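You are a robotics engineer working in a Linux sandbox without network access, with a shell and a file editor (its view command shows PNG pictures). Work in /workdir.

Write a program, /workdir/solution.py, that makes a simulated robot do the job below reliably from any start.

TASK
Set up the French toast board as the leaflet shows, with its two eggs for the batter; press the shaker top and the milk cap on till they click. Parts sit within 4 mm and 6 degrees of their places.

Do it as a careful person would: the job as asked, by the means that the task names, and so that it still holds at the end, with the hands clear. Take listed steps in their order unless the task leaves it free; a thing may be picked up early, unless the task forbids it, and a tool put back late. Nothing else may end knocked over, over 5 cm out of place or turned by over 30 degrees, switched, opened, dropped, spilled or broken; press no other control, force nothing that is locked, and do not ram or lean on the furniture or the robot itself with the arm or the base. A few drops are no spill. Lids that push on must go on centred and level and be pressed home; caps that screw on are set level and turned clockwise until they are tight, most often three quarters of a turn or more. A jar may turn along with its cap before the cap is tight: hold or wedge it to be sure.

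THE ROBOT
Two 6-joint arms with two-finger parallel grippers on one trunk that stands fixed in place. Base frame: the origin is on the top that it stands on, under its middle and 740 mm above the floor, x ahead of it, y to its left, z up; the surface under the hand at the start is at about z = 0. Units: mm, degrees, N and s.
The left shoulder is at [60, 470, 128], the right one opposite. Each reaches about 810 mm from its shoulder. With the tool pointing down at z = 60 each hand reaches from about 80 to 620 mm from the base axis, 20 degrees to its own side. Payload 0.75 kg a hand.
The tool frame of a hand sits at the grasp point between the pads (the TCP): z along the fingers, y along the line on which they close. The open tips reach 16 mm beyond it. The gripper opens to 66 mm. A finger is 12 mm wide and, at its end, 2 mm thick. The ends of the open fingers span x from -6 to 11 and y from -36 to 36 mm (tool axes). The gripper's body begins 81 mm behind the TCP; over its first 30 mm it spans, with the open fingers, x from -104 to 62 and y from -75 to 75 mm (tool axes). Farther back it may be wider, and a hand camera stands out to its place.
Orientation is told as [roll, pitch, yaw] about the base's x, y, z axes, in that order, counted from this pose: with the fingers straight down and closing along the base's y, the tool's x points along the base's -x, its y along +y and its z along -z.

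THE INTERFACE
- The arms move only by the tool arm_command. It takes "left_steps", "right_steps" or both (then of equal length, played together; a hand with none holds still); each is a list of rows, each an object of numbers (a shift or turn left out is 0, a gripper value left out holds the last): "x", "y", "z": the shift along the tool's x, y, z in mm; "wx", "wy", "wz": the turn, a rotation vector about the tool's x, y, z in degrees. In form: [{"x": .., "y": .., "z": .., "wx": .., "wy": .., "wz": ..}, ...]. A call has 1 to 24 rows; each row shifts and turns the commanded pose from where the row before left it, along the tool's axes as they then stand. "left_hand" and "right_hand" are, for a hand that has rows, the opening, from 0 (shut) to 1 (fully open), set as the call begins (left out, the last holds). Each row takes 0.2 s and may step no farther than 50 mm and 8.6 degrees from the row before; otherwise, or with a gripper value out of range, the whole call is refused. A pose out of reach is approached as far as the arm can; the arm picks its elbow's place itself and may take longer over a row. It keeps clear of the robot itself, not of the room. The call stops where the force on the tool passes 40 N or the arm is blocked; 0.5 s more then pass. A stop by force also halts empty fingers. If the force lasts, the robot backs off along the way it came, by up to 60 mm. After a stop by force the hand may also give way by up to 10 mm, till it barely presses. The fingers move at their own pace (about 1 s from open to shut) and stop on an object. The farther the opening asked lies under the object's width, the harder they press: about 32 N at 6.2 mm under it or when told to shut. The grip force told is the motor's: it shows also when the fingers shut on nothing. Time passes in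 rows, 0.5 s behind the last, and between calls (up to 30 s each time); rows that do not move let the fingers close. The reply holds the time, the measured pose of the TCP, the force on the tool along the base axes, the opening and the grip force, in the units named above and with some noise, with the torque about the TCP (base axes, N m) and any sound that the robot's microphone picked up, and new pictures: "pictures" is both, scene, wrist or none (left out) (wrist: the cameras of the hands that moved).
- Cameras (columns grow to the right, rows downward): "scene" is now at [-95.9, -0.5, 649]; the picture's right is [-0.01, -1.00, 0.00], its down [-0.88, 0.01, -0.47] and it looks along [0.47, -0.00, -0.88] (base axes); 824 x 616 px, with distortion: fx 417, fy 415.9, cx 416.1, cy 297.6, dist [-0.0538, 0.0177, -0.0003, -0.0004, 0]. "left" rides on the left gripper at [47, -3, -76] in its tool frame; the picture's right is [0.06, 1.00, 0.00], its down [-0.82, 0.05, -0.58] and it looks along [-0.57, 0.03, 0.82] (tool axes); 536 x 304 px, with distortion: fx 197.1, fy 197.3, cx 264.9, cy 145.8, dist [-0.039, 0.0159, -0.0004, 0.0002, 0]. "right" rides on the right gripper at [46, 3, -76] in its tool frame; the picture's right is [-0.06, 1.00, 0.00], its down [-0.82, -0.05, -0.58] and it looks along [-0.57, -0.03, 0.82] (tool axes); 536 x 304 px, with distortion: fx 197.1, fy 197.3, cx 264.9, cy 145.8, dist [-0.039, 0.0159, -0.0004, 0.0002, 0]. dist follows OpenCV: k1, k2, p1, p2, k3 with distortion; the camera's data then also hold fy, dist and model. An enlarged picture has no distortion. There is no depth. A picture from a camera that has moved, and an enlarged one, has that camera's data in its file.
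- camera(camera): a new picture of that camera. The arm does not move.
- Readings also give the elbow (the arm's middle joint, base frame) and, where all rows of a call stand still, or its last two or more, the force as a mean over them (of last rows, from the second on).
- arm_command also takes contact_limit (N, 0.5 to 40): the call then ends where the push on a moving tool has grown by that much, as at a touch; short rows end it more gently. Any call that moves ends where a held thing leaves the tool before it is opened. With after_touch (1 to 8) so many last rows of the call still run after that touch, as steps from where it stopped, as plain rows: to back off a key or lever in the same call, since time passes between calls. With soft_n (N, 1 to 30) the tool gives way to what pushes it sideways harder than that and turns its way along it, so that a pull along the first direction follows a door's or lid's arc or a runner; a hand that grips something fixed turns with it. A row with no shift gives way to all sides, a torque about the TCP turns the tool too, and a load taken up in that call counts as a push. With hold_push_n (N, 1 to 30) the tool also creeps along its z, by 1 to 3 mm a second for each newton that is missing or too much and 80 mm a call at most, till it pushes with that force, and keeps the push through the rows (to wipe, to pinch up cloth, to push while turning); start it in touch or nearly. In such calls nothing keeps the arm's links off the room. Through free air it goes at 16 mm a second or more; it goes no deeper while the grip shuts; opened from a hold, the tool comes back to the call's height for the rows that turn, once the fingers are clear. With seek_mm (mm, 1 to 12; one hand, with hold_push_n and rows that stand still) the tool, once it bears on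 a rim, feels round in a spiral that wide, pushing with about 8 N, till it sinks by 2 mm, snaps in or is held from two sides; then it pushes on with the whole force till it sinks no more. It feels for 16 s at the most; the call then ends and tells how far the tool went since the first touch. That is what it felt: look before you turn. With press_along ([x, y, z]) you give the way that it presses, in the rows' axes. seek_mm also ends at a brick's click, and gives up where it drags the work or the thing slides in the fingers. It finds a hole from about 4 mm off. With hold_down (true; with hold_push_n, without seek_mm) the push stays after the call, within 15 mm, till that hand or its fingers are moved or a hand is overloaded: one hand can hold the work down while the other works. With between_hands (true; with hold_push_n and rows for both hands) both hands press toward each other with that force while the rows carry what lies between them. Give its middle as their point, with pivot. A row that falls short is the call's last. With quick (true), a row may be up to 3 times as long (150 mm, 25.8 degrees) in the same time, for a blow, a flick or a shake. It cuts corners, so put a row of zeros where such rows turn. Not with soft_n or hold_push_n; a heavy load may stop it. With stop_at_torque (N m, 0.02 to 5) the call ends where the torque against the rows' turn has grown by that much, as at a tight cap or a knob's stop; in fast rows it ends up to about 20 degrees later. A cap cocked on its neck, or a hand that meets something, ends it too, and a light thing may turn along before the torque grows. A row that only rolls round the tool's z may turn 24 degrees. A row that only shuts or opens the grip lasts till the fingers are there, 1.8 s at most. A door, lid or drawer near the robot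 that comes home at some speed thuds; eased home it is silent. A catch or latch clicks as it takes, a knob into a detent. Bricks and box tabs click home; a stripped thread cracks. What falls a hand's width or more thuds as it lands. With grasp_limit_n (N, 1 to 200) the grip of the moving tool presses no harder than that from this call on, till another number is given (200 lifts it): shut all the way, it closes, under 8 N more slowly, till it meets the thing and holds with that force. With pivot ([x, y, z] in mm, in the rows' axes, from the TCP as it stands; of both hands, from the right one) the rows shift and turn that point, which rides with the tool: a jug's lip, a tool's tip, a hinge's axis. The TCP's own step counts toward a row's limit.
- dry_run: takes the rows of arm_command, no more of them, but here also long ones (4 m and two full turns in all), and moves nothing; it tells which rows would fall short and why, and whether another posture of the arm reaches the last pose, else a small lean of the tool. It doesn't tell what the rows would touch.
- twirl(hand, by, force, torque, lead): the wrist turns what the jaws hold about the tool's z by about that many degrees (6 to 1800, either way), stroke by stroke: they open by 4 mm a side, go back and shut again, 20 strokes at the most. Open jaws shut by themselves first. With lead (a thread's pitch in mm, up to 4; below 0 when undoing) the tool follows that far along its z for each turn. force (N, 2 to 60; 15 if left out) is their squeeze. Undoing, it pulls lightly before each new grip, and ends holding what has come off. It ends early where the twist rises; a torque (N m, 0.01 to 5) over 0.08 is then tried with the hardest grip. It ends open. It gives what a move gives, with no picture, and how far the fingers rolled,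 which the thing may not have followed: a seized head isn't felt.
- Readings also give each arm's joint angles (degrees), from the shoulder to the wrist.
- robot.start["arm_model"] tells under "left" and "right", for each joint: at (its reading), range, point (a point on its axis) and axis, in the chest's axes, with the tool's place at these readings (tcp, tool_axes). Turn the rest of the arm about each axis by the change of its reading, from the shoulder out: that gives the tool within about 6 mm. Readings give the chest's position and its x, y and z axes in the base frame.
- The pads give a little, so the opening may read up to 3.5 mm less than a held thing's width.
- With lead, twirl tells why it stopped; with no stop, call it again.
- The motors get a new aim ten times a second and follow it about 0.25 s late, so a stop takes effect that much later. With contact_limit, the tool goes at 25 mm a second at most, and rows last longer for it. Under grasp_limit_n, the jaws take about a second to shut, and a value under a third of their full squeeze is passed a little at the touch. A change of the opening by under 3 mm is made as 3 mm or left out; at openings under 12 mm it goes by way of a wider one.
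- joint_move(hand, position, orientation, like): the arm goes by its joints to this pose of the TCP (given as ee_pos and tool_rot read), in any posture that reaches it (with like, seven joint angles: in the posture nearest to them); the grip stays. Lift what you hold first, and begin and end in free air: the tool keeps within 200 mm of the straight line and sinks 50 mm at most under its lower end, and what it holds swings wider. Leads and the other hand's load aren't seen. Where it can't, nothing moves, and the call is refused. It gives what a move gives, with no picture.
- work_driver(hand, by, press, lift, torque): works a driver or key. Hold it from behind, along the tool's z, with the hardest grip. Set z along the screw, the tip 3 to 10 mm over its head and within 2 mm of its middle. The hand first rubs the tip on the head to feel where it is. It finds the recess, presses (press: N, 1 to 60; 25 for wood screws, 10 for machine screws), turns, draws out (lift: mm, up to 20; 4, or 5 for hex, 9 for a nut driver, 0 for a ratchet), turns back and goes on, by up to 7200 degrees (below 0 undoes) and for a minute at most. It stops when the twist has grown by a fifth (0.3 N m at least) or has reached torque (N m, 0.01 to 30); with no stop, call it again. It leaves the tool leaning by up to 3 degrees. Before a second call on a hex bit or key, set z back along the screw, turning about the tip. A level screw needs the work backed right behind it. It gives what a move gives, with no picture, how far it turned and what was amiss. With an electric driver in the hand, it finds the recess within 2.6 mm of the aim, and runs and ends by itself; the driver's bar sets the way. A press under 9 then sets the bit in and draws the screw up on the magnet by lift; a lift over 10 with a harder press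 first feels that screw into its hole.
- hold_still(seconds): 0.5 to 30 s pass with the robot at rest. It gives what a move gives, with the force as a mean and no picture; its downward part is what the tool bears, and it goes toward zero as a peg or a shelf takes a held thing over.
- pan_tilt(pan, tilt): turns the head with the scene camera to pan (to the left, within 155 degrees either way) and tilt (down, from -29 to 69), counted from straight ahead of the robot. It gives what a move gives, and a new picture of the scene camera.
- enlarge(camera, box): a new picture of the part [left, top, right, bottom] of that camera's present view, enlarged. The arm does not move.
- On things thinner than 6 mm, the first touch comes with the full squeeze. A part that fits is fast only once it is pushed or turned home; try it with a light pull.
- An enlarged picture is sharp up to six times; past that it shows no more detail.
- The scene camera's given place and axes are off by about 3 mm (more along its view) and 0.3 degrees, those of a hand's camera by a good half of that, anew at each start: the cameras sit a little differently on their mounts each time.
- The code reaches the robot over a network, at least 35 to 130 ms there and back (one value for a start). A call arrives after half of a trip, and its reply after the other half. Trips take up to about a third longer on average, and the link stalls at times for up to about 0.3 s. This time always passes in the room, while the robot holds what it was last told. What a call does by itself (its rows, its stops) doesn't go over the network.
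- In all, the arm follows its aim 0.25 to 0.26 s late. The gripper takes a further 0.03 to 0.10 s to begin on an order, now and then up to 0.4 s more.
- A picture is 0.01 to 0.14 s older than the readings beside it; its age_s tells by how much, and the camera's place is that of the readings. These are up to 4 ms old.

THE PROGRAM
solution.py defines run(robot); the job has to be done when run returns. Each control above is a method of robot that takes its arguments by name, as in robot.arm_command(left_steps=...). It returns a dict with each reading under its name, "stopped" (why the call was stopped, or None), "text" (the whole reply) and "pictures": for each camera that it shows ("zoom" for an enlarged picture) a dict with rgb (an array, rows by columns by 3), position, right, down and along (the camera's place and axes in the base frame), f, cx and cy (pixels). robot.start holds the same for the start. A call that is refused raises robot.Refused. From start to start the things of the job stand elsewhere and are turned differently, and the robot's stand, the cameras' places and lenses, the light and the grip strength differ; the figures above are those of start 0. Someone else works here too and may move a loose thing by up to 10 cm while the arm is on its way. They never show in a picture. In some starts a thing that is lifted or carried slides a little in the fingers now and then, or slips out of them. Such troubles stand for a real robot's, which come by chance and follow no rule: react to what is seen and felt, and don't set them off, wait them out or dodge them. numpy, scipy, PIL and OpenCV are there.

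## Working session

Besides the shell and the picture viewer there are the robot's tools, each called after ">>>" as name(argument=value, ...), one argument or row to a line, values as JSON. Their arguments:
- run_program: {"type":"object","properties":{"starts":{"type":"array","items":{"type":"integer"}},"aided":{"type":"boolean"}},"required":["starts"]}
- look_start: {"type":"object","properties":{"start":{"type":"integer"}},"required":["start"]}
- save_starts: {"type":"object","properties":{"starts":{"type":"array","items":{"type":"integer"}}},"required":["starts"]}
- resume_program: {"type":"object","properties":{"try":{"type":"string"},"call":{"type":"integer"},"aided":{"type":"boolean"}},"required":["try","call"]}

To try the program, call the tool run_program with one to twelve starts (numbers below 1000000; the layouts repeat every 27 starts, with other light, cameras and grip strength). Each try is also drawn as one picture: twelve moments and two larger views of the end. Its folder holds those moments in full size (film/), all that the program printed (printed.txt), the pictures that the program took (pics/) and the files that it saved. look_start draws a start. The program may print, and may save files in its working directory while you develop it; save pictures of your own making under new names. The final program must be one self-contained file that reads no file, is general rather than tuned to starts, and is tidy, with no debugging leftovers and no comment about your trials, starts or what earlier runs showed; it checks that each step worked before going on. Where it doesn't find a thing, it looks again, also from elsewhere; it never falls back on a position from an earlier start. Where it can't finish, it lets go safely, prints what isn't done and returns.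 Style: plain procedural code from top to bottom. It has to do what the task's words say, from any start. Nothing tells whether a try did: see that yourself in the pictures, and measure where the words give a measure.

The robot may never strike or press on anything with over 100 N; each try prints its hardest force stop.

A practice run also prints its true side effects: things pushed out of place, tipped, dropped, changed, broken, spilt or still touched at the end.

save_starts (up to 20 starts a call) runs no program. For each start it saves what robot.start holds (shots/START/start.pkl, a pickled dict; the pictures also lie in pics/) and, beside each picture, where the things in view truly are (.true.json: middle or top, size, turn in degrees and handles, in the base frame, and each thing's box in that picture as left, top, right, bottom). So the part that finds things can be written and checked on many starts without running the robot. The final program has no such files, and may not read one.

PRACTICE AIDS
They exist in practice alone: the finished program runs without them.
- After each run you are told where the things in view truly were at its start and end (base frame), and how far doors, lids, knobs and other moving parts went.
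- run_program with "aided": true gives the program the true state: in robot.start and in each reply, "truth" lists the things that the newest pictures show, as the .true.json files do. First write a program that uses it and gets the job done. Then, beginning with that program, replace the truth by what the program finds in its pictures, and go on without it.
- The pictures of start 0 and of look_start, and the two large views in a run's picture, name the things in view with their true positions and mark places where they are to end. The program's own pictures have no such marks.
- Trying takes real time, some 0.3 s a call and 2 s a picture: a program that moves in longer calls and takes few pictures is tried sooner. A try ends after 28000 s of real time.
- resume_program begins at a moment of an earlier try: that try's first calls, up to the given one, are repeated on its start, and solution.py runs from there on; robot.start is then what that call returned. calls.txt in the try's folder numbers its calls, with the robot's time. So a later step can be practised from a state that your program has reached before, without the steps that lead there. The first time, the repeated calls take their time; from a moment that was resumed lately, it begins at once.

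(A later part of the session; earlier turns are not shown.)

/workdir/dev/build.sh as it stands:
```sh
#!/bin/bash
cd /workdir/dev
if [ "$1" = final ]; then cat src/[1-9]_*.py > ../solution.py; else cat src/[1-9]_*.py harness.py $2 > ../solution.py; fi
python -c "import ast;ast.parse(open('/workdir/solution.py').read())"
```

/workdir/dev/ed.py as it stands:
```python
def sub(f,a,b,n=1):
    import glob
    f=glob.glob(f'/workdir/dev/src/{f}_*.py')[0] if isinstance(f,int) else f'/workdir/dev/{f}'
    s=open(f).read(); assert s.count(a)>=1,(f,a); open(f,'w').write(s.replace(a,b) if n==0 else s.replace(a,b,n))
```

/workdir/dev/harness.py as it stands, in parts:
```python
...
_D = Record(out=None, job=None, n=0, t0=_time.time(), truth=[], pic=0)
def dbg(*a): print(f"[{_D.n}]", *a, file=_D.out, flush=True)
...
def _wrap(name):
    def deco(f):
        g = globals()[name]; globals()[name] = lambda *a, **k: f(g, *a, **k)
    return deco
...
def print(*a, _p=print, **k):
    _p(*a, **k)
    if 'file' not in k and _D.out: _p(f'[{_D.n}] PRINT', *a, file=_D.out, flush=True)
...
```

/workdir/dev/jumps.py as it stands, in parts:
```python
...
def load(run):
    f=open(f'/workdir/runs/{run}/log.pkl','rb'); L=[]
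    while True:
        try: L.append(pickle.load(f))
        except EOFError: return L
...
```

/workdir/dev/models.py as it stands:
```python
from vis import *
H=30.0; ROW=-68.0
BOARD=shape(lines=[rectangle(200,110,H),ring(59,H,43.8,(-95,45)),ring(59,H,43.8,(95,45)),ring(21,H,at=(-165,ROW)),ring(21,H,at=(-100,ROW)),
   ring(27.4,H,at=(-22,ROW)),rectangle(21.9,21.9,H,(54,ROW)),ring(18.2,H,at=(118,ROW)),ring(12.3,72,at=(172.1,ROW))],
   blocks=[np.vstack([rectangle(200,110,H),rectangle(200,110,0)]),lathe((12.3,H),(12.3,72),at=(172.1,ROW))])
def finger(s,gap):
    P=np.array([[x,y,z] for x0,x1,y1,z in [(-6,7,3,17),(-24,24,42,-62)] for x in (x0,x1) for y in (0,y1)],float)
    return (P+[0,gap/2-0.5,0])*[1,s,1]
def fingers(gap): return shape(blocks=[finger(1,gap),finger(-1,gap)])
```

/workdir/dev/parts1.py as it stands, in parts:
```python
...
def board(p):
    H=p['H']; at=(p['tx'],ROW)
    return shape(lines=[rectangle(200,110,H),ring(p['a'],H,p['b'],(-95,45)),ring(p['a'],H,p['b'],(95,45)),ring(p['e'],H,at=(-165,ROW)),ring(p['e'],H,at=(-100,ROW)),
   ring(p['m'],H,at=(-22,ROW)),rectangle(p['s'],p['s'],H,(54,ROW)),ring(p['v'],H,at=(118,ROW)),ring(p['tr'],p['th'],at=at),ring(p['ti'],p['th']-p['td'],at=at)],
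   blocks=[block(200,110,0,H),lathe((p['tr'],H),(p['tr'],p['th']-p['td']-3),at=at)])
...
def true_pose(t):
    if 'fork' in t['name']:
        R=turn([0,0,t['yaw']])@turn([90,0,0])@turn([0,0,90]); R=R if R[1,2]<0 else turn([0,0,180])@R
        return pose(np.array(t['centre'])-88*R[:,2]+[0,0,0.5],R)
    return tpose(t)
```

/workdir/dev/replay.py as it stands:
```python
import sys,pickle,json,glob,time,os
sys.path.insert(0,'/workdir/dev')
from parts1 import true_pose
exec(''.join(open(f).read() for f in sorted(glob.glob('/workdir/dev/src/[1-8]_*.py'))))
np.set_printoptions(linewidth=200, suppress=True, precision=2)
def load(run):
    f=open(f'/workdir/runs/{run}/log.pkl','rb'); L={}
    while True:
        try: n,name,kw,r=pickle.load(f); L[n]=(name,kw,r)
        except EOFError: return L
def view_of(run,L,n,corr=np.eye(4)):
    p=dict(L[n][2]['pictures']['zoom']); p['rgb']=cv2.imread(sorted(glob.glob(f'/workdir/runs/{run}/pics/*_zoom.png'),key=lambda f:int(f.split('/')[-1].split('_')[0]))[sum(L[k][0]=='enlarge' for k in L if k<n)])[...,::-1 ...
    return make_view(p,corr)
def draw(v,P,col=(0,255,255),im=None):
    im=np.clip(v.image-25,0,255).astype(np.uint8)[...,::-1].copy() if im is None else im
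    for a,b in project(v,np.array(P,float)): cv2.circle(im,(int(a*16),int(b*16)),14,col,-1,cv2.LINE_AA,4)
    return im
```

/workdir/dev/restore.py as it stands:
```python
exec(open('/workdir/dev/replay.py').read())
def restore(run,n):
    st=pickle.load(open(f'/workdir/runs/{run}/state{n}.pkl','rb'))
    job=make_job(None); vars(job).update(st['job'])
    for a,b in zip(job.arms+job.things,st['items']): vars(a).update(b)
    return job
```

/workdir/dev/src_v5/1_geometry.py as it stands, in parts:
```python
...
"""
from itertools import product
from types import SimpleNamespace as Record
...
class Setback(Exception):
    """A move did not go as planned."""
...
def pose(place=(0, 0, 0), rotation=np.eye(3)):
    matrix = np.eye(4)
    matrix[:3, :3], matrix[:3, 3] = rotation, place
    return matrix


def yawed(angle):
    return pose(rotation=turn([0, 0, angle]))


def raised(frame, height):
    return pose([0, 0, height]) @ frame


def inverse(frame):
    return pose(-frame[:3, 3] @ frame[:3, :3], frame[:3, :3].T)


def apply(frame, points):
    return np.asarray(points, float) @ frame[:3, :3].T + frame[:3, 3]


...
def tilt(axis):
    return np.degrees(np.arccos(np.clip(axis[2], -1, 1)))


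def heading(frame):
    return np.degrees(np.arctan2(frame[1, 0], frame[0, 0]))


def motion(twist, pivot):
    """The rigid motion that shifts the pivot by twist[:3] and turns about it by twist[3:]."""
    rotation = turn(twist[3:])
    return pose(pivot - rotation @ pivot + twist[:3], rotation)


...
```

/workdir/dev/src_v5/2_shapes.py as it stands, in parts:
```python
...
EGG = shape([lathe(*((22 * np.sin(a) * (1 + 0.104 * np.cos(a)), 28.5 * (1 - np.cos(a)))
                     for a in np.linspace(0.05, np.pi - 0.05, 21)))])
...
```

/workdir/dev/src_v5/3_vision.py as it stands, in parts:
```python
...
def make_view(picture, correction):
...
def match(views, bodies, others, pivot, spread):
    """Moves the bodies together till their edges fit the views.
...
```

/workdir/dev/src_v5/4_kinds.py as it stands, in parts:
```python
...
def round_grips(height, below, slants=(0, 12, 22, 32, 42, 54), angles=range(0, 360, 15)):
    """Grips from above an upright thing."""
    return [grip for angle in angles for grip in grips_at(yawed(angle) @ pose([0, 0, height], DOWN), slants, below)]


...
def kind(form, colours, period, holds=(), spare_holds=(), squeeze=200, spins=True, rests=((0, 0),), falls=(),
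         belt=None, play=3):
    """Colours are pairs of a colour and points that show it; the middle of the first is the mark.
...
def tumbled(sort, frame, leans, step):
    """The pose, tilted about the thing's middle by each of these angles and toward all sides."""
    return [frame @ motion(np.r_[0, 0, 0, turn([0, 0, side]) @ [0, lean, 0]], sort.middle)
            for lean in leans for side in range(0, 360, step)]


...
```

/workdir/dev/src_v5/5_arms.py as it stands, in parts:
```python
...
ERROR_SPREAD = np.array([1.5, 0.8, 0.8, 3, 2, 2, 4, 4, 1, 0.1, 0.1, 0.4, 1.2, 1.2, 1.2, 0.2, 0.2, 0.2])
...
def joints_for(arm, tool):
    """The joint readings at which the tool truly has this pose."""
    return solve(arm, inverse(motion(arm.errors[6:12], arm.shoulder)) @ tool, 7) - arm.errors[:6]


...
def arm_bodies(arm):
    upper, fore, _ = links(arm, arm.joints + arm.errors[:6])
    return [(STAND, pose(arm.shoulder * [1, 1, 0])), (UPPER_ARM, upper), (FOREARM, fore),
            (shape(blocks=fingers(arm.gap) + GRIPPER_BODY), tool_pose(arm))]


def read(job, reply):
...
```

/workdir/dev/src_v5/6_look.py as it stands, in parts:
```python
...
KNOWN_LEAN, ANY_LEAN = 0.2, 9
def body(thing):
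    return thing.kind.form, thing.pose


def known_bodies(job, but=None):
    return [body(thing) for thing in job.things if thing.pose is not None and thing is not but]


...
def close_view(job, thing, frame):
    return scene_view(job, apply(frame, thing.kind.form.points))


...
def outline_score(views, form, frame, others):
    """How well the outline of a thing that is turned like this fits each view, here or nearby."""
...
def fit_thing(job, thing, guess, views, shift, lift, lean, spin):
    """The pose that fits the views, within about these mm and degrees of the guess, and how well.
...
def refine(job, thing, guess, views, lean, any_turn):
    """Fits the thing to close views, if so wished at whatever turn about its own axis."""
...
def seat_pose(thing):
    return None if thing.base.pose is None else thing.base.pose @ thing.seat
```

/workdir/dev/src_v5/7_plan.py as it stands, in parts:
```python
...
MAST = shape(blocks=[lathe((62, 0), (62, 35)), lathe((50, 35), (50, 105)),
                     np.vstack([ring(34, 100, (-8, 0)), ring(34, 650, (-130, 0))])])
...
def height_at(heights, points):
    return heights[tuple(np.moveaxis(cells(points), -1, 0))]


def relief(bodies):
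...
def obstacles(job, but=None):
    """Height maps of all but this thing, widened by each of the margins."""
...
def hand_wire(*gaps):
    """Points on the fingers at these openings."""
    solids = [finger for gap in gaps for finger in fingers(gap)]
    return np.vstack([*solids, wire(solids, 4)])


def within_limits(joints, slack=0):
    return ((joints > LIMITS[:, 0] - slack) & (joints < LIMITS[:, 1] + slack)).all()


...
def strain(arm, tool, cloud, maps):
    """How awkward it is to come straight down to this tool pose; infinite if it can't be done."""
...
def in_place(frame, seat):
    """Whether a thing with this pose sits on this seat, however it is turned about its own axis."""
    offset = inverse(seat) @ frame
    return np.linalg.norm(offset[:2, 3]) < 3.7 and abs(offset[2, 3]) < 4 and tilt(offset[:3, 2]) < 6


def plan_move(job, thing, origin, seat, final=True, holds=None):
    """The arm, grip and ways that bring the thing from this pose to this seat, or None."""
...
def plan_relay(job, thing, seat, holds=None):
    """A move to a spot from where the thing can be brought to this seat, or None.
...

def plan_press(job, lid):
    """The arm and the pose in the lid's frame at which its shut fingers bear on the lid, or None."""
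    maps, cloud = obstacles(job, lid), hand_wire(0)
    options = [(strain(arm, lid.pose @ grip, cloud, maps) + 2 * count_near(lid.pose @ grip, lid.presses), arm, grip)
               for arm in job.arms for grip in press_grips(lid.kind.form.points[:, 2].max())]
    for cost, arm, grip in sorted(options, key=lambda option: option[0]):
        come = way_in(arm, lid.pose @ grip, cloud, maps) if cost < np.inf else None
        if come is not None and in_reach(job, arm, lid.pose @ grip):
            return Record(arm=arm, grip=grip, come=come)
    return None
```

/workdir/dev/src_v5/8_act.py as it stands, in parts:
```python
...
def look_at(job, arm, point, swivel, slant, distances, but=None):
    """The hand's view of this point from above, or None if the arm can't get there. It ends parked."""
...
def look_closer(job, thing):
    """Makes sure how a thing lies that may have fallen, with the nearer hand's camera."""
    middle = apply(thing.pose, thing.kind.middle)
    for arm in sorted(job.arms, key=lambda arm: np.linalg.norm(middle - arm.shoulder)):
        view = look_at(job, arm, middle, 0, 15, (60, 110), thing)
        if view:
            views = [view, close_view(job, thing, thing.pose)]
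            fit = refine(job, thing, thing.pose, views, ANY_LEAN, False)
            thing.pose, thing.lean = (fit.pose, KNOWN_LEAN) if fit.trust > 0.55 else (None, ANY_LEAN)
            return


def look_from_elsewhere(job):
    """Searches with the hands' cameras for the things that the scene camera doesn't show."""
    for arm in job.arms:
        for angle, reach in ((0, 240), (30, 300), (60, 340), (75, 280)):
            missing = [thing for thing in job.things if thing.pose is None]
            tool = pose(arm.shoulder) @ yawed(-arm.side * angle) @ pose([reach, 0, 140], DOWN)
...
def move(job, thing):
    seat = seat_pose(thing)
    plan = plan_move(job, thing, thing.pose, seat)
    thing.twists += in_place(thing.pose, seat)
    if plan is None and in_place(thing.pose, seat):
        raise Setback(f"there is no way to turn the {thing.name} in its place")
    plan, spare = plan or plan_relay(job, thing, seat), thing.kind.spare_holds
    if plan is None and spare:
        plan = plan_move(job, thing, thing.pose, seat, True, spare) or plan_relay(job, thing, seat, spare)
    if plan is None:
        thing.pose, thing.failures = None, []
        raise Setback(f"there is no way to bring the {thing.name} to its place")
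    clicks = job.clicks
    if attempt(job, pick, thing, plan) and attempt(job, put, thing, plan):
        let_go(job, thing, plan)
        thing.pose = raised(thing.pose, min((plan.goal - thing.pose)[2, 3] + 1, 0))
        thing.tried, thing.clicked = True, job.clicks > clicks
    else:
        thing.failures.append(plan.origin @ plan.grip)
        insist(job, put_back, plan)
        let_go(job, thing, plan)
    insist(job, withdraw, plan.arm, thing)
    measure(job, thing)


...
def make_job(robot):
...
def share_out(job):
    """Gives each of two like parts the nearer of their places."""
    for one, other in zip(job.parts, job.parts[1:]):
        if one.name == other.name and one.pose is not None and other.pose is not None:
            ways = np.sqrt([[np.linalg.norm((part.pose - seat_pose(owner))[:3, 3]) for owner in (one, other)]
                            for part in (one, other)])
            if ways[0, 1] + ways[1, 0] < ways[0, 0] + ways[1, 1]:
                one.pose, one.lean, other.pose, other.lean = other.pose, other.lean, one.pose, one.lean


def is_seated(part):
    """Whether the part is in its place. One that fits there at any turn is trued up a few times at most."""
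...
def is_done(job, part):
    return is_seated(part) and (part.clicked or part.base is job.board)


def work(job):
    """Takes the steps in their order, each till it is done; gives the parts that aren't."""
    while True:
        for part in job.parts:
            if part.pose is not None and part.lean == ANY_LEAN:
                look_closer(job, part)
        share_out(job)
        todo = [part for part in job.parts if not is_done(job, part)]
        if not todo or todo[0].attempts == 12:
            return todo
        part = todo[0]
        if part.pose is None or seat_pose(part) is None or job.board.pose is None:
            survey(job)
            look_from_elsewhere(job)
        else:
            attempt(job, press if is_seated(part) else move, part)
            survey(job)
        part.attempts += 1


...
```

```bash
cd /workdir/dev; cat ../runs/034_start211/pics/235_zoom.json; echo; cat > t.py <<'EOF'
exec(open('/workdir/dev/restore.py').read())
job=restore('035_start211',211)
egg=job.parts[2]; up=egg.pose.copy()
def pic(n):
    p=json.load(open(f'/workdir/runs/034_start211/pics/{n}_zoom.json')); p['rgb']=cv2.imread(f'/workdir/runs/034_start211/pics/{n}_zoom.png')[...,::-1]; return p
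def hv(n):
    v=make_view(pic(n),np.eye(4))
    for s in (1,0.3):
        f=match([v],known_bodies(job,egg),[body(egg)],v.frame[:3,3],np.diag([6,6,6,2,2,2])*s); v.frame=inverse(f.change)@v.frame
    print('cal',n,round(f.share,2)); return v
def sv(n): return make_view(pic(n),job.level)
others=known_bodies(job,egg)
for views in ([sv(238),hv(235)],[hv(278)],[hv(282)]):
    for nm,g in (('up',up),('down',tumbled(egg.kind,up,(180,),360)[0])):
        f=match(views,[(EGG,g)],others,apply(g,egg.kind.mark),np.diag([2.5]*5+[.01])); T=f.change@g
        print(nm,'share %.2f outl %.2f'%(f.share,outline_score(views,EGG,T,others)),apply(T,egg.kind.middle),'tilt %.0f'%tilt(T[:3,2]),end='  => ')
        r=fit_thing(job,egg,g,views,2.5,2.5,2.5,.01); print('%.2f'%r.share,apply(r.pose,egg.kind.middle),'tilt %.0f'%tilt(r.pose[:3,2]))
EOF
python t.py
```

```text
{"position": [233.1, 162.5, 212.7], "right": [0.3268, 0.9448, -0.0255], "down": [0.867, -0.289, 0.4059], "along": [0.3761, -0.1548, -0.9135], "f": 234.4, "cx": 264.4, "cy": 177.7, "age_s": 0.046}
cal 235 0.61
cal 278 0.69
cal 282 0.79
up share 0.92 outl 0.98 [259.26 160.24  44.76] tilt 1  => 0.92 [259.26 160.24  44.76] tilt 1
down share 0.62 outl 0.97 [257.78 159.56  42.85] tilt 179  => 0.92 [259.35 160.29  44.62] tilt 1
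up share 1.00 outl 0.95 [259.71 159.5   42.67] tilt 1  => 1.00 [259.71 159.5   42.67] tilt 1
down share 0.66 outl 0.75 [258.1  161.31  43.  ] tilt 179  => 1.00 [259.41 159.3   43.26] tilt 40
up share 0.99 outl 0.79 [259.95 161.04  44.91] tilt 1  => 0.99 [259.95 161.04  44.91] tilt 1
down share 0.55 outl 0.46 [258.49 160.46  42.17] tilt 179  => 0.97 [260.22 161.14  44.88] tilt 9
```

```bash
cd /workdir/dev; cat > e.py <<'EOF'
from ed import sub
sub(8,'''    """Makes sure how a thing lies that may have fallen, with the nearer hand's camera."""
    middle = apply(thing.pose, thing.kind.middle)
    for arm in sorted(job.arms, key=lambda arm: np.linalg.norm(middle - arm.shoulder)):
        view = look_at(job, arm, middle, 0, 15, (60, 110), thing)
        if view:
            views = [view, close_view(job, thing, thing.pose)]
            fit = refine(job, thing, thing.pose, views, ANY_LEAN, False)
            thing.pose, thing.lean = (fit.pose, KNOWN_LEAN) if fit.trust > 0.55 else (None, ANY_LEAN)
            return
''','''    """Makes sure how a thing lies that may have fallen, with the nearer hand's camera.
    An egg's tilt hardly shows from its end, so it is looked at from two sides as well."""
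    middle = apply(thing.pose, thing.kind.middle)
    sides = [(0, 15), *(((45, 42), (-45, 42)) if thing.kind.form is EGG else ())]
    arms = sorted(job.arms, key=lambda arm: np.linalg.norm(middle - arm.shoulder))
    views = []
    for swivel, slant in sides:
        for arm in arms:
            view = look_at(job, arm, middle, swivel, slant, (60, 110), thing)
            if view:
                views.append(view)
                break
    if views:
        fit = refine(job, thing, thing.pose, [*views, close_view(job, thing, thing.pose)], ANY_LEAN, False)
        thing.pose, thing.lean = (fit.pose, KNOWN_LEAN) if fit.trust > 0.55 else (None, ANY_LEAN)
''')
sub(8,'''    seat = seat_pose(thing)
    plan = plan_move(job, thing, thing.pose, seat)
    thing.twists += in_place(thing.pose, seat)
    if plan is None and in_place(thing.pose, seat):
        raise Setback(f"there is no way to turn the {thing.name} in its place")
    plan, spare = plan or plan_relay(job, thing, seat), thing.kind.spare_holds
    if plan is None and spare:
        plan = plan_move(job, thing, thing.pose, seat, True, spare) or plan_relay(job, thing, seat, spare)
    if plan is None:
''','''    twist = in_place(thing.pose, seat_pose(thing))
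    thing.twists += twist
    plan = plan_move(job, thing, thing.pose, seat_pose(thing)) if twist else plan_step(job, thing)
    if plan is None and twist:
        raise Setback(f"there is no way to turn the {thing.name} in its place")
    if plan is None:
''')
sub(7,'''def plan_press(job, lid):''','''def plan_any(job, thing):
    """A move that brings the thing to its seat or on the way there, or None."""
    seat, spare = seat_pose(thing), thing.kind.spare_holds
    for holds in (None, spare) if spare else (None,):
        plan = plan_move(job, thing, thing.pose, seat, True, holds) or plan_relay(job, thing, seat, holds)
        if plan:
            return plan
    return None


def twins(job):
    return [(one, other) for one, other in permutations(job.parts, 2)
            if one.name == other.name and one.pose is not None and other.pose is not None]


def trade(one, other):
    """Gives each of two like parts the other's place to go to."""
    for key in ("pose", "lean", "last", "failures"):
        vars(one)[key], vars(other)[key] = vars(other)[key], vars(one)[key]


def plan_step(job, thing):
    """The next move toward filling this part's place, or None. If need be a like part goes there instead."""
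    plan = plan_any(job, thing)
    for one, other in twins(job):
        if plan is None and one is thing:
            trade(one, other)
            plan = plan_any(job, thing)
            if plan is None:
                trade(one, other)
    return plan


def plan_press(job, lid):''')
sub(8,'''    for one, other in zip(job.parts, job.parts[1:]):
        if one.name == other.name and one.pose is not None and other.pose is not None:
            ways = np.sqrt([[np.linalg.norm((part.pose - seat_pose(owner))[:3, 3]) for owner in (one, other)]
                            for part in (one, other)])
            if ways[0, 1] + ways[1, 0] < ways[0, 0] + ways[1, 1]:
                one.pose, one.lean, other.pose, other.lean = other.pose, other.lean, one.pose, one.lean
''','''    for pair in twins(job) if job.board.pose is not None else ():
        middle = [*pair[0].kind.middle, 1]
        ways = np.sqrt([[np.linalg.norm((part.pose - seat_pose(owner)) @ middle) for owner in pair] for part in pair])
        if ways[0, 1] + ways[1, 0] < ways[0, 0] + ways[1, 1]:
            trade(*pair)
''')
sub(8,'''def work(job):''','''def in_doubt(part):
    """Whether it takes a closer look to tell how the part lies."""
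    return part.pose is not None and (part.lean == ANY_LEAN or part.kind.form is EGG and tilt(part.pose[:3, 2]) > 6)


def work(job):''')
sub(8,'''        for part in job.parts:
            if part.pose is not None and part.lean == ANY_LEAN:
                look_closer(job, part)
''','''        for part in filter(in_doubt, job.parts):
            look_closer(job, part)
''')
sub(1,'from itertools import product','from itertools import permutations, product')
EOF
python e.py; sed -n 1,60p src/1_geometry.py; cat moved.py; python moved.py 2>&1 | tail -40; nproc; ls ../shots | wc -l
```

```text
"""Sets up the French toast board with two soft-jointed arms.

Every thing is known by its shape, which is matched to the edges in the pictures. The hand
cameras also tell how far the arms' readings are off. Each step of the leaflet is planned clear of
everything else, carried out by feel, checked with the scene camera and repeated if it failed.
Units are mm, degrees and N; a pose is a 4 x 4 matrix.
"""
from itertools import permutations, product
from types import SimpleNamespace as Record

import cv2
import numpy as np
from scipy.spatial import ConvexHull
from scipy.spatial.transform import Rotation


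class Setback(Exception):
    """A move did not go as planned."""


# Geometry

def turn(vector):
    return cv2.Rodrigues(np.radians(np.array(vector, float)))[0]


def turn_of(matrix):
    return Rotation.from_matrix(matrix[:3, :3]).as_rotvec(degrees=True)


def pose(place=(0, 0, 0), rotation=np.eye(3)):
    matrix = np.eye(4)
    matrix[:3, :3], matrix[:3, 3] = rotation, place
    return matrix


def yawed(angle):
    return pose(rotation=turn([0, 0, angle]))


def raised(frame, height):
    return pose([0, 0, height]) @ frame


def inverse(frame):
    return pose(-frame[:3, 3] @ frame[:3, :3], frame[:3, :3].T)


def apply(frame, points):
    return np.asarray(points, float) @ frame[:3, :3].T + frame[:3, 3]


def unit(vectors):
    return vectors / np.maximum(np.linalg.norm(vectors, axis=-1, keepdims=True), 1e-9)


def tilt(axis):
    return np.degrees(np.arccos(np.clip(axis[2], -1, 1)))


import pickle, sys, numpy as np
def load(run):
    f=open(f'/workdir/runs/{run}/log.pkl','rb'); L=[]
    while True:
        try: L.append(pickle.load(f))
        except EOFError: return L
for run in sys.argv[1:]:
    last={}
    for n,name,kw,r in load(run):
        if not r.get('pictures'): continue
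        for t in r.get('truth',[]):
            if ('tray' in t['name'] or 'station' in t['name'] or 'leaflet' in t['name']) and 'centre' in t:
                c=np.array(t['centre'])
                if t['name'] in last and np.linalg.norm(c-last[t['name']][0])>1.0: print(run,last[t['name']][1],n,t['name'],(c-last[t['name']][0]).round(1),t.get('yaw'))
                last[t['name']]=c,n
2
40
```

```bash
cd /workdir; grep -h "not where it was" runs/*/printed.txt | sort | uniq -c; ls shots | sort -n | tr '\n' ' '; cat > dev/t2.py <<'EOF'
import pickle,glob,numpy as np,re,os
for d in sorted(glob.glob('/workdir/runs/0[12]*/debug.txt'))+sorted(glob.glob('/workdir/runs/03*/debug.txt')):
    ev=re.findall(r'\[(\d+)\] PRINT Setback: the (\w+) is not where',open(d).read())
    if not ev: continue
    f=open(os.path.dirname(d)+'/log.pkl','rb'); L=[]
    while True:
        try: L.append(pickle.load(f))
        except EOFError: break
    T=[(n,r['truth']) for n,_,_,r in L if r.get('pictures') and r.get('truth')]
    if not T: continue
    for n,name in ev[:1]:
        n=int(n); key={'top':'shaker top','cap':'cap','shaker':'cinnamon','milk':'small milk','egg':'white egg','tub':'dipping','fork':'fork','vanilla':'vanilla'}[name]
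        get=lambda tr:[(np.array(t['centre']),t.get('yaw')) for t in tr if key in t['name'] and 'centre' in t]
        before=[x for m,tr in T if n-60<m<n-8 for x in get(tr)]; after=[x for m,tr in T if n-1<=m<n+12 for x in get(tr)]
        if not before or not after: continue
        best=max(((min(np.linalg.norm(a[0]-b[0]) for b in before),i) for i,a in enumerate(after)))
        a=after[best[1]]; b=min(before,key=lambda b:np.linalg.norm(a[0]-b[0]))
        print(d.split('/')[-2],name,b[0].round(),b[1],'->',(a[0]-b[0]).round(),a[1])
EOF
python dev/t2.py
```

```text
      5 Setback: the cap is not where it was
     20 Setback: the egg is not where it was
     13 Setback: the fork is not where it was
      2 Setback: the shaker is not where it was
      6 Setback: the top is not where it was
     11 Setback: the tub is not where it was
      1 Setback: the vanilla is not where it was
      2 the milk is not where it was
0 1 2 3 4 5 6 7 8 9 10 11 12 13 14 15 16 17 18 19 20 21 22 23 24 25 26 27 28 29 30 31 32 33 34 35 36 37 38 39 015_start9 egg [350. 298.  32.] -95.0 -> [0. 0. 0.] -95.0
016_start9 egg [350. 298.  32.] -95.0 -> [0. 0. 0.] -95.0
017_start3 tub [ 365. -106.   54.] -91.0 -> [0. 0. 0.] -91.0
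017_start9 tub [395.  83.  54.] -93.0 -> [0. 0. 0.] -93.0
019_start13 egg [321. 413.  32.] -91.0 -> [0. 0. 0.] -91.0
019_start20 top [  79. -336.    8.] 46.0 -> [0. 0. 0.] 46.0
019_start9 fork [ 263. -174.  118.] -75.0 -> [0. 0. 0.] -75.0
020_start20 egg [ -8400.  11150. -60741.] -99.0 -> [0. 0. 0.] -99.0
020_start3 fork [ 248. -180.  118.] -76.0 -> [0. 0. 0.] -76.0
022_start13 cap [ 251. -214.   10.] -40.0 -> [ 55. -59.   0.] -45.0
022_start9 tub [ 447. -345.   42.] -90.0 -> [-34. -21.   0.] -90.0
023_start6 tub [ 476. -327.   42.] -85.0 -> [-29.   7.   0.] -85.0
023_start8 fork [108. -75. 118.] -134.0 -> [0. 0. 0.] -134.0
024_start31 fork [266. 467.  18.] 172.0 -> [0. 0. 0.] 172.0
024_start45 tub [ 443. -271.   42.] -84.0 -> [-27.  14.   0.] -84.0
024_start47 egg [361. 256.  32.] -89.0 -> [0. 0. 0.] -89.0
024_start49 tub [474. 370.  42.] -85.0 -> [-30.   7.   0.] -85.0
025_start34 fork [277. 345.  18.] 3.0 -> [0. 0. 0.] 3.0
027_start54 cap [ 284. -321.   10.] 138.0 -> [ 27. -60.   0.] 141.0
027_start55 fork [278. 331.  18.] -169.0 -> [0. 0. 0.] -169.0
027_start61 fork [244. 251.  13.] -87.0 -> [0. 0. 0.] -87.0
027_start67 vanilla [ 368. -359.   49.] -84.0 -> [0. 0. 0.] -84.0
027_start70 tub [298. 291.  38.] -144.0 -> [ 61. -44.   0.] -146.0
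029_start101 shaker [ 376. -421.   44.] -98.0 -> [ 73. -62.   0.] -91.0
029_start112 fork [265. 467.  18.] 172.0 -> [0. 0. 0.] 172.0
029_start115 fork [450. -73. 118.] -123.0 -> [0. 0. 0.] -123.0
029_start116 fork [286. 308.  18.] -179.0 -> [0. 0. 0.] -179.0
030_start114 tub [443. 397.  42.] -99.0 -> [-42.   4.   0.] -100.0
030_start122 tub [ 467. -361.   42.] -87.0 -> [-34.  16.   0.] -87.0
030_start128 cap [ 173. -332.    6.] 2.0 -> [ 33. -69.   0.] 8.0
032_start166 top [ 113. -253.    8.] -142.0 -> [-55. -22.   0.] -147.0
032_start169 egg [360. 304.  32.] -87.0 -> [0. 0. 0.] -87.0
033_start171 shaker [ 329. -351.   44.] -90.0 -> [ 97. -22.   0.] -85.0
033_start172 fork [277. 413.  18.] 163.0 -> [0. 0. 0.] 163.0
033_start174 cap [  90. -309.    6.] -87.0 -> [ 83. -15.   0.] -97.0
```

```bash
cd /workdir; grep -c unreachable runs/0[23]*/debug.txt | awk -F: '{s+=$2; n++; if($2>0) k++} END{print s, n, k}'; cat > dev/mc.py <<'EOF'
import sys,pickle,json,glob,time,os
sys.path.insert(0,'/workdir/dev')
from parts1 import true_pose
exec(''.join(open(f).read() for f in sorted(glob.glob('/workdir/dev/src/[1-8]_*.py'))))
cv2.setNumThreads(1)
np.set_printoptions(linewidth=200, suppress=True, precision=2)
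NAMES={'station board':'board','egg tray':'tray','milk and spice tray':'tray','dipping tub':'tub','vanilla bottle':'vanilla','milk bottle cap':'cap','square cinnamon shaker':'shaker','small milk bottle':'milk','white egg':'egg','beating fork':'fork','shaker top':'top'}
def in_reach(*a): return True
def layout(s,rng,k=1):
    tr=json.load(open(glob.glob(f'/workdir/shots/{s}/pics/*scene.true.json')[0])); tr=tr if isinstance(tr,list) else tr['things']
    job=make_job(None); G=motion(k*rng.normal(size=6)*[3,3,0,0,0,.4],np.array([300,0,0]))
    for t in tr:
        if t['name'] in NAMES:
            x=next(x for x in job.things if x.name==NAMES[t['name']] and x.pose is None)
            x.pose=G@true_pose(t)@motion(k*rng.normal(size=6)*([.7,.7,.4,0,0,1] if x.kind.holds else [.5,.5,0,0,0,.1]),np.zeros(3))
    for a in job.arms:
        a.errors=k*rng.normal(size=18)*ERROR_SPREAD*0.8; a.joints=joints_for(a,a.park); a.gap=66
    return job
def shove(job,t,rng):
    h=relief(known_bodies(job,t)+[(MAST,np.eye(4))]+[arm_bodies(a)[0] for a in job.arms]); h=cv2.dilate(h,np.ones((7,7)))
    z=height_at(h,t.pose[None,:3,3])[0]
    for _ in range(200):
        a=rng.uniform(0,6.3); P=pose([*(rng.uniform(25,100)*np.array([np.cos(a),np.sin(a)])),0])@t.pose@yawed(rng.uniform(-12,12))
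        pts=apply(P,t.kind.form.points); hh=height_at(h,pts); foot=pts[:,2]<P[2,3]+4
        if (hh<=pts[:,2]+1.5).all() and (np.abs(hh[foot]-z)<1).all() and 60<P[0,3]<520:
            t.pose=P; return f'SHOVE{P[:2,3].round()}'
    return ''
def play(s,seed,k=1,shoves=True):
    rng=np.random.default_rng([s,seed]); job=layout(s,rng,k); line=[]; t0=time.time()
    if any(x.pose is None for x in job.things): return job,['missing']
    victim=rng.choice([0,1,4,5,5,6,7,7,8,9]) if shoves and seed%2 else -1
    for step in range(30):
        share_out(job); todo=[p for p in job.parts if not is_done(job,p)]
        if not todo: break
        t=todo[0]
        if t is job.parts[victim] and victim>=0: line.append(shove(job,t,rng)); victim=-1; share_out(job)
        if is_seated(t):
            if plan_press(job,t) is None: line.append(t.name+':NOPRESS'); break
            t.clicked=True; continue
        tw=in_place(t.pose,seat_pose(t)); t.twists+=tw; before=t.pose
        pl=plan_move(job,t,t.pose,seat_pose(t)) if tw else plan_step(job,t)
        if pl is None:
            line.append(t.name+(':NOTWIST' if tw else ':NONE'))
            if tw and t.twists<5: continue
            break
        final=in_place(pl.goal,seat_pose(t))
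        line.append(('TRADE' if t.pose is not before else '')+('TWIST' if tw else '')+('' if final else 'RELAY')+f"{t.name[:3]}:{pl.arm.name[0]}{tilt(-(pl.origin@pl.grip)[:3,2]):.0f}"+('!' if pl.gap<pl.width+20 else ''))
        t.pose=pl.goal@motion(k*rng.normal(size=6)*[.5,.5,.3,.2,.2,.7],np.zeros(3)); t.tried=True
        if not final: t.pose=motion(k*rng.normal(size=6)*[2,2,0,0,0,2],apply(t.pose,t.kind.mark))@t.pose
    else: line.append('LOOP:NONE')
    return job,line+[f'{time.time()-t0:.0f}s']
if __name__=='__main__':
    for seed in eval(sys.argv[2]):
        for s in eval(sys.argv[1]):
            job,line=play(s,seed); print(s,seed,round(heading(job.board.pose)),*line,flush=True)
EOF
cd dev; export OMP_NUM_THREADS=1 OPENBLAS_NUM_THREADS=1; (timeout 560 python mc.py "[20]" "range(0,8,2)" > m1.txt 2>&1 &  timeout 560 python mc.py "[22,7,16]" "range(2)" > m2.txt 2>&1; wait); cat m1.txt m2.txt
```

```text
47 95 17
20 0 0 tub:r15 tub:l18 egg:l22 egg:l22! mil:r0 cap:r12 sha:r0 top:r32 van:r0 RELAYfor:l15 for:r52 TWISTfor:r22 30s
20 2 0 tub:r23 tub:l18 egg:l22 egg:l22! mil:r0 cap:r12 sha:r0 top:r32 van:r0 RELAYfor:l15 for:r52 TWISTfor:r22 30s
20 4 0 tub:r15 tub:l18 egg:l22 egg:l22! mil:r0 cap:r12 sha:r0 top:r32 van:r0 RELAYfor:l15 for:r52 TWISTfor:r22 29s
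20 6 0 tub:r15 tub:l18 egg:l22 TRADEegg:r0 egg:l32 mil:r0 cap:r12 sha:r0 top:r22 van:r0 RELAYfor:l15 for:r52 TWISTfor:r22 135s
22 0 -92 tub:l14 tub:r18 egg:l0 egg:l12 mil:r12 cap:r12 sha:r0 top:r22 van:r0 for:l32! TWISTfor:r0 11s
7 0 -4 tub:r16 tub:l18 egg:l0 egg:l22 mil:r0 cap:r0 sha:r0 top:r12 van:r12 for:l31 TWISTfor:l52 TWISTfor:r32 12s
16 0 -15 tub:l14 tub:r23 egg:l0 egg:l22 mil:r12 cap:r12 sha:r12 top:r32! van:r12 for:l28 TWISTfor:l52 TWISTfor:r32 12s
22 1 -91 tub:l14 tub:r22 egg:l0 egg:l12 mil:r12 SHOVE[  91. -247.] cap:r12 sha:r0 top:r0 van:r0 for:l52 TWISTfor:r0 12s
7 1 -4 tub:r16 tub:l18 egg:l0 egg:l0 mil:r0 SHOVE[ 332. -326.] cap:r0 sha:r0 top:r12 van:r0 for:l31 TWISTfor:r52 11s
16 1 -15 tub:l14 SHOVE[ 439. -275.] tub:r22 egg:l0 egg:l22 mil:r12 cap:r12 sha:r12 top:r32! van:r12 for:l31 TWISTfor:l52 11s
```

```bash
cd /workdir/dev; export OMP_NUM_THREADS=1 OPENBLAS_NUM_THREADS=1; (python mc.py "range(27)" "(1,2,3,5,7,9,10,11)" > m1.txt 2>&1 &  python mc.py "range(27)" "(13,14,15,17,19,21,22,23)" > m2.txt 2>&1; wait); cat m1.txt m2.txt | grep -E "NONE|NOPRESS|NOTWIST|missing|Error|TRADE"; cat m1.txt m2.txt | wc -l
```

```text
Still running in the background as job /tmp/bash_jobs.1000/acb53d690914 (pid 13183).
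```

```bash
cd /workdir/dev; sleep 570; cat m1.txt m2.txt | grep -E "NONE|NOPRESS|NOTWIST|missing|Error|TRADE"; cat m1.txt m2.txt | wc -l
```

```text
20 5 0 tub:l16 tub:r23 egg:l22 TRADEegg:r12 egg:l42 mil:r0 cap:r12 SHOVE[ 397. -396.] sha:r0 top:r22 van:r0 RELAYfor:l15 for:r38 TWISTfor:r22 147s
13 9 -91 SHOVE[394. 465.] tub:l18 tub:r15 egg:l12 egg:l12 mil:r32 cap:NONE 62s
20 13 1 tub:r23 SHOVE[432. 276.] tub:l18 egg:l22 TRADEegg:r12 egg:l32 mil:r0 cap:r12 sha:r0 top:r32 van:r0 RELAYfor:l15 for:r52 TWISTfor:r22 125s
432
```

```bash
cd /workdir/dev; grep "^13 " m1.txt m2.txt | cut -c1-170 | head -8; cat > t.py <<'EOF'
import mc
from mc import *
_ps=mc.plan_step
def ps(job,t):
    if t.name=='cap': pickle.dump(1,open('/dev/null','wb')); raise StopIteration((job,t))
    return _ps(job,t)
mc.plan_step=ps
try: play(13,9)
except StopIteration as e: job,t=e.value
seat=seat_pose(t); maps=obstacles(job,t); cloud=hand_wire(63,52,41)
print(t.pose[:3,3],seat[:3,3],[p.pose[:3,3] for p in job.parts[4:9]])
for arm in job.arms:
    print(arm.name, arm.errors[:12].round(1))
    for nm,fr in (('origin',t.pose),('seat',seat)):
      for hb in ((10,8),(11,2.3)):
        for sl in (0,12,22,32,42,54):
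            r=[]
            for g in round_grips(*hb,(sl,)):
                T=fr@g; q=joints_for(arm,T); qa=joints_for(arm,raised(T,60))
                s=strain(arm,T,cloud,maps)
                r.append('%.0f'%min(s,9) if s<99 else ('L' if not within_limits(q) or not within_limits(qa) else 'e' if q[2]<32 else 'c'))
            if set(r)!={'L'}: print(nm,hb,sl,''.join(r))
EOF
python t.py
```

```text
m1.txt:13 1 -91 tub:l18 tub:r15 egg:l12 egg:l0 mil:r32 cap:r32 sha:r12 SHOVE[ 144. -318.] top:r12 van:r0 for:l52 TWISTfor:r12 11s
m1.txt:13 2 -92 tub:l16 tub:r15 egg:l12 egg:l0 mil:r32 cap:r32 sha:r12 top:r12 van:r0 for:l53 12s
m1.txt:13 3 -91 tub:l16 SHOVE[ 448. -307.] tub:r23 egg:l12 egg:l12 mil:r32 RELAYcap:r12! cap:l0 sha:r12 top:r22 van:r0 for:l38 TWISTfor:r12 23s
m1.txt:13 5 -91 tub:l18 tub:r15 egg:l12 egg:l12 mil:r32 cap:r32 sha:r12 SHOVE[ 166. -357.] top:r22 van:r0 for:l52 TWISTfor:r12 12s
m1.txt:13 7 -91 tub:l18 tub:r15 egg:l12 egg:l12 mil:r32 SHOVE[ 327. -239.] cap:r32 sha:r12 top:r12 van:r0 for:l40 TWISTfor:r0 13s
m1.txt:13 9 -91 SHOVE[394. 465.] tub:l18 tub:r15 egg:l12 egg:l12 mil:r32 cap:NONE 62s
m1.txt:13 10 -91 tub:l16 tub:r15 egg:l12 egg:l0 mil:r32 cap:r32 sha:r12 top:r12 van:r0 for:l28 TWISTfor:r12 14s
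m1.txt:13 11 -91 tub:l16 tub:r15 egg:l12 egg:l12 mil:r32 cap:r32 sha:r12 top:r12 van:r0 SHOVE[304. 547.] for:l52 TWISTfor:r12 12s
[ 253.61 -211.53    2.89] [302.83 120.28 117.31] [array([302.9 , 120.34,  16.01]), array([ 253.61, -211.53,    2.89]), array([ 363.25, -289.38,    3.87]), array([ 183.62, -322.57,    0.17]), array([ 370.38, -355.54,    4.16])]
left [-0.2 -1.  -0.1  3.7 -0.1 -2.2  4.5  2.  -0.2  0.2 -0.  -0.3]
origin (10, 8) 42 LLLLLLLLLLLLLLLLccccLcccLLLLLLLLLLLLLLLLLLLLLLLL
origin (10, 8) 54 LLLLLLLLLLLLLLccccccLLccccLLLLLLLLLLLLLLLLLLLLLL
origin (11, 2.3) 42 LLLLLLLLLLLLLLLLccccLcccLLLLLLLLLLLLLLLLLLLLLLLL
origin (11, 2.3) 54 LLLLLLLLLLLLLLccccccLLccccLLLLLLLLLLLLLLLLLLLLLL
seat (10, 8) 0 34353L3534333333333333334353L3534333333333333333
seat (10, 8) 12 44454L4L44443433333333334343L3534333333333333434
seat (10, 8) 22 45464L4L454444cc444433cc4344L45444cccc3344444444
seat (10, 8) 32 LLLLLLLLLLLL55cc444444cccc44L45444cccc4444444455
seat (10, 8) 42 LLLLLLLLLLLLLLcc554444cccc55cccc55cccc44cc5555LL
seat (10, 8) 54 LLLLLLLLLLLLLLccc6c555cccc66LL7766cccc555566ccLL
seat (11, 2.3) 0 34353L3534333333333333334353L3534333333333333333
seat (11, 2.3) 12 44454L4L44443433333333334343L3534333333333333434
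seat (11, 2.3) 22 45465L5L45454444444433334344L4544443333344444444
seat (11, 2.3) 32 LLLLLLLLLLLL5544444444444444L4544444444444444555
seat (11, 2.3) 42 LLLLLLLLLLLLLL55554444444455756555444444445555LL
seat (11, 2.3) 54 LLLLLLLLLLLLLL66665555555566LL77665555555566LLLL
right [ 0.  -0.3 -0.7  5.3 -2.2 -0.4 -1.3  1.7 -1.1 -0.1 -0.1 -0.3]
origin (10, 8) 0 cccccccccccccLccccccccccccccccccccccLccccccccccc
origin (10, 8) 12 cccccccccccccLcLccccccccccccccccccccLccccccccccc
origin (10, 8) 22 cccccccccccLcLcLccccccccccccccccccccLccccccccccc
origin (10, 8) 32 cccccccccccLcLcLccccccccccccccccccccLLcccccccccc
origin (10, 8) 42 cccccccccccLcLcLccccccccccccccccccccLLcccccccccc
origin (10, 8) 54 cccccccccccLcLcLccccccccccccccccccccLLcccccccccc
origin (11, 2.3) 0 cccccccccccccLccccccccccccccccccccccLccccccccccc
origin (11, 2.3) 12 cccccccccccccLcLccccccccccccccccccccLccccccccccc
origin (11, 2.3) 22 cccccccccccccLcLccccccccccccccccccccLccccccccccc
origin (11, 2.3) 32 cccccccccccLcLcLccccccccccccccccccccLLcccccccccc
origin (11, 2.3) 42 cccccccccccLcLcLccccccccccccccccccccLLcccccccccc
origin (11, 2.3) 54 cccccccccccLLLLLccccccccccccccccccccLLcccccccccc
seat (10, 8) 32 cccLLLLLLLLLLLLLLLLLLLLLLLLLLLLLLLLLLLLL9L57L4L4
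seat (10, 8) 42 cccc99LLLLLLLLLLLLLLLLLLLLLLLLLLLLLLLLLLcc5565L5
seat (10, 8) 54 ccccc6LLLLLLLLLLLLLLLLLLLLLLLLLLLLLLLL665566cc76
seat (11, 2.3) 32 569LLLLLLLLLLLLLLLLLLLLLLLLLLLLLLLLLLLLL9L57L4L4
seat (11, 2.3) 42 555599LLLLLLLLLLLLLLLLLLLLLLLLLLLLLLLLLL555565L5
seat (11, 2.3) 54 665566LLLLLLLLLLLLLLLLLLLLLLLLLLLLLLLL6655657676
```

```bash
cd /workdir/dev; cat > e.py <<'EOF'
from ed import sub
sub(7,'''    origin = raised(origin, max(-apply(origin, form.points)[:, 2].min(), 0))
''','''    origin = unsunk(thing.kind, origin, maps[0])
''')
sub(7,'''def plan_move(job,''','''def unsunk(sort, frame, heights):
    """The pose, raised out of the table or tray if it seems to lie a little below them."""
    lowest, floor = apply(frame, sort.form.points)[:, 2].min(), height_at(heights, apply(frame, sort.mark))
    return raised(frame, max((floor if floor < lowest + 3 else 0) - lowest, 0))


def plan_move(job,''')
EOF
python e.py; export OMP_NUM_THREADS=1 OPENBLAS_NUM_THREADS=1; python mc.py "[13]" "(9,3)"; cat x_drop.py; cat drop.txt; cat testfall.py | head -40
```

```text
13 9 -91 SHOVE[394. 465.] tub:l18 tub:r15 egg:l12 egg:l12 mil:r32 cap:r32 sha:r12 top:r12 van:r0 for:l40 TWISTfor:r12 11s
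13 3 -91 tub:l16 SHOVE[ 448. -307.] tub:r23 egg:l12 egg:l12 mil:r32 cap:r32 sha:r12 top:r22 van:r0 for:l38 TWISTfor:r12 11s

_DROPS = {}
@_wrap('run')
def _(g, robot):
    rng = _D.rng = np.random.default_rng(int(abs(robot.start['left_ee_pos'][0] * 10 + robot.start['right_ee_pos'][1] * 1000)))
    names = eval(open('/workdir/dev/drop.txt').read())
    for k in rng.choice(len(names), min(3, len(names)), replace=False): _DROPS[names[k]] = rng.uniform(0.12, 0.6), rng.choice([0, 22])
    g(robot)
@_wrap('put')
def _(g, job, thing, plan):
    if thing.name not in _DROPS or in_place(plan.origin, plan.goal) or robot_resumed(job): return g(job, thing, plan)
    share, lean = _DROPS.pop(thing.name); arm = plan.arm; k = max(int(share * len(plan.across)), 2)
    glide(job, arm, plan.across[0], 10); follow(job, arm, plan.across[1:k])
    rest = plan.across[k:k + 3]
    if lean and thing.kind.belt is not None or lean and thing.name == 'shaker':
        t = tool_pose(arm); t = motion(np.r_[0, 0, 0, t[:3, 1] * lean * _D.rng.choice([-1, 1])], t[:3, 3]); glide(job, arm, t @ tool_pose(arm), 10); rest = [tool_pose(arm)] * 3
    dbg('PRINT DROP', thing.name, share, lean, (tool_pose(arm) @ arm.held)[:3, 3].round())
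    arm.held = None
    follow(job, arm, rest, **{arm.name + '_hand': min(arm.gap + 14, 66) / 66})
    raise Setback('dropped on purpose')
def robot_resumed(job): return job.robot.start['time'] > 0
['egg','vanilla','fork']
exec(open('/workdir/dev/testplan.py').read().split("if __name__")[0])
rng=np.random.default_rng(int(sys.argv[2]))
for s in eval(sys.argv[1]):
    job=layout(s); line=[]
    for k,(t,p) in enumerate(steps_of(job)):
        if t.kind.falls and k!=3:
            t0=time.time(); others=[o for o in job.things if o is not t]
            ground=relief([body(o) for o in others if not o.kind.holds]); allh=relief([body(o) for o in others])
            while True:
                c=t.pose[:3,3]+(p-t.pose)[:3,3]*rng.uniform(0,0.5)+[*rng.normal(size=2)*40,0]; c[2]=0
                f=pose(c)@resting(t.kind,rng.choice([66,111]) if t.name=='egg' else 90,rng.uniform(0,360))
                P=apply(f,wire([x.points for x in t.kind.form.solids],8)); h=height_at(allh,P); z=height_at(ground,apply(f,t.kind.middle))
                if z<5 and (h<=P[:,2]+z+0.1).all(): break
            t.pose=raised(f,z); res=f'{t.name[:4]}{c[:2].round()}'
            for rep in range(3):
                pl=plan_move(job,t,t.pose,p); final=pl is not None
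                pl=pl or plan_relay(job,t,p)
                if pl is None: res+=' NONE'; break
                res+=f" {'' if final else 'R'+str(round(tilt(pl.goal[:3,2])))}{pl.arm.name[0]}{tilt(-(t.pose@pl.grip)[:3,2]):.0f}/{tilt(-(pl.goal@pl.grip)[:3,2]):.0f}"
                t.pose=pl.goal
                if final: break
            line.append(res+f' {time.time()-t0:.0f}s')
        t.pose=p
    print(s,' | '.join(line),flush=True)
```

```bash
cd /workdir/dev; cat > x_flip.py <<'EOF'

_FLIPS = [175, 35]
@_wrap('survey')
def _(g, job):
    g(job)
    for p in job.parts:
        if p.name == 'egg' and is_seated(p) and not hasattr(p, 'flipped') and _FLIPS:
            p.flipped = True; p.pose = tumbled(p.kind, p.pose, (_FLIPS.pop(0),), 70)[_D.n % 5]; dbg('PRINT FLIP')
@_wrap('plan_step')
def _(g, job, thing):
    if thing.name == 'milk': thing.attempts = 11; raise Setback('enough')
    return g(job, thing)
EOF
./build.sh dev x_flip.py
```

```text
(no output)
```

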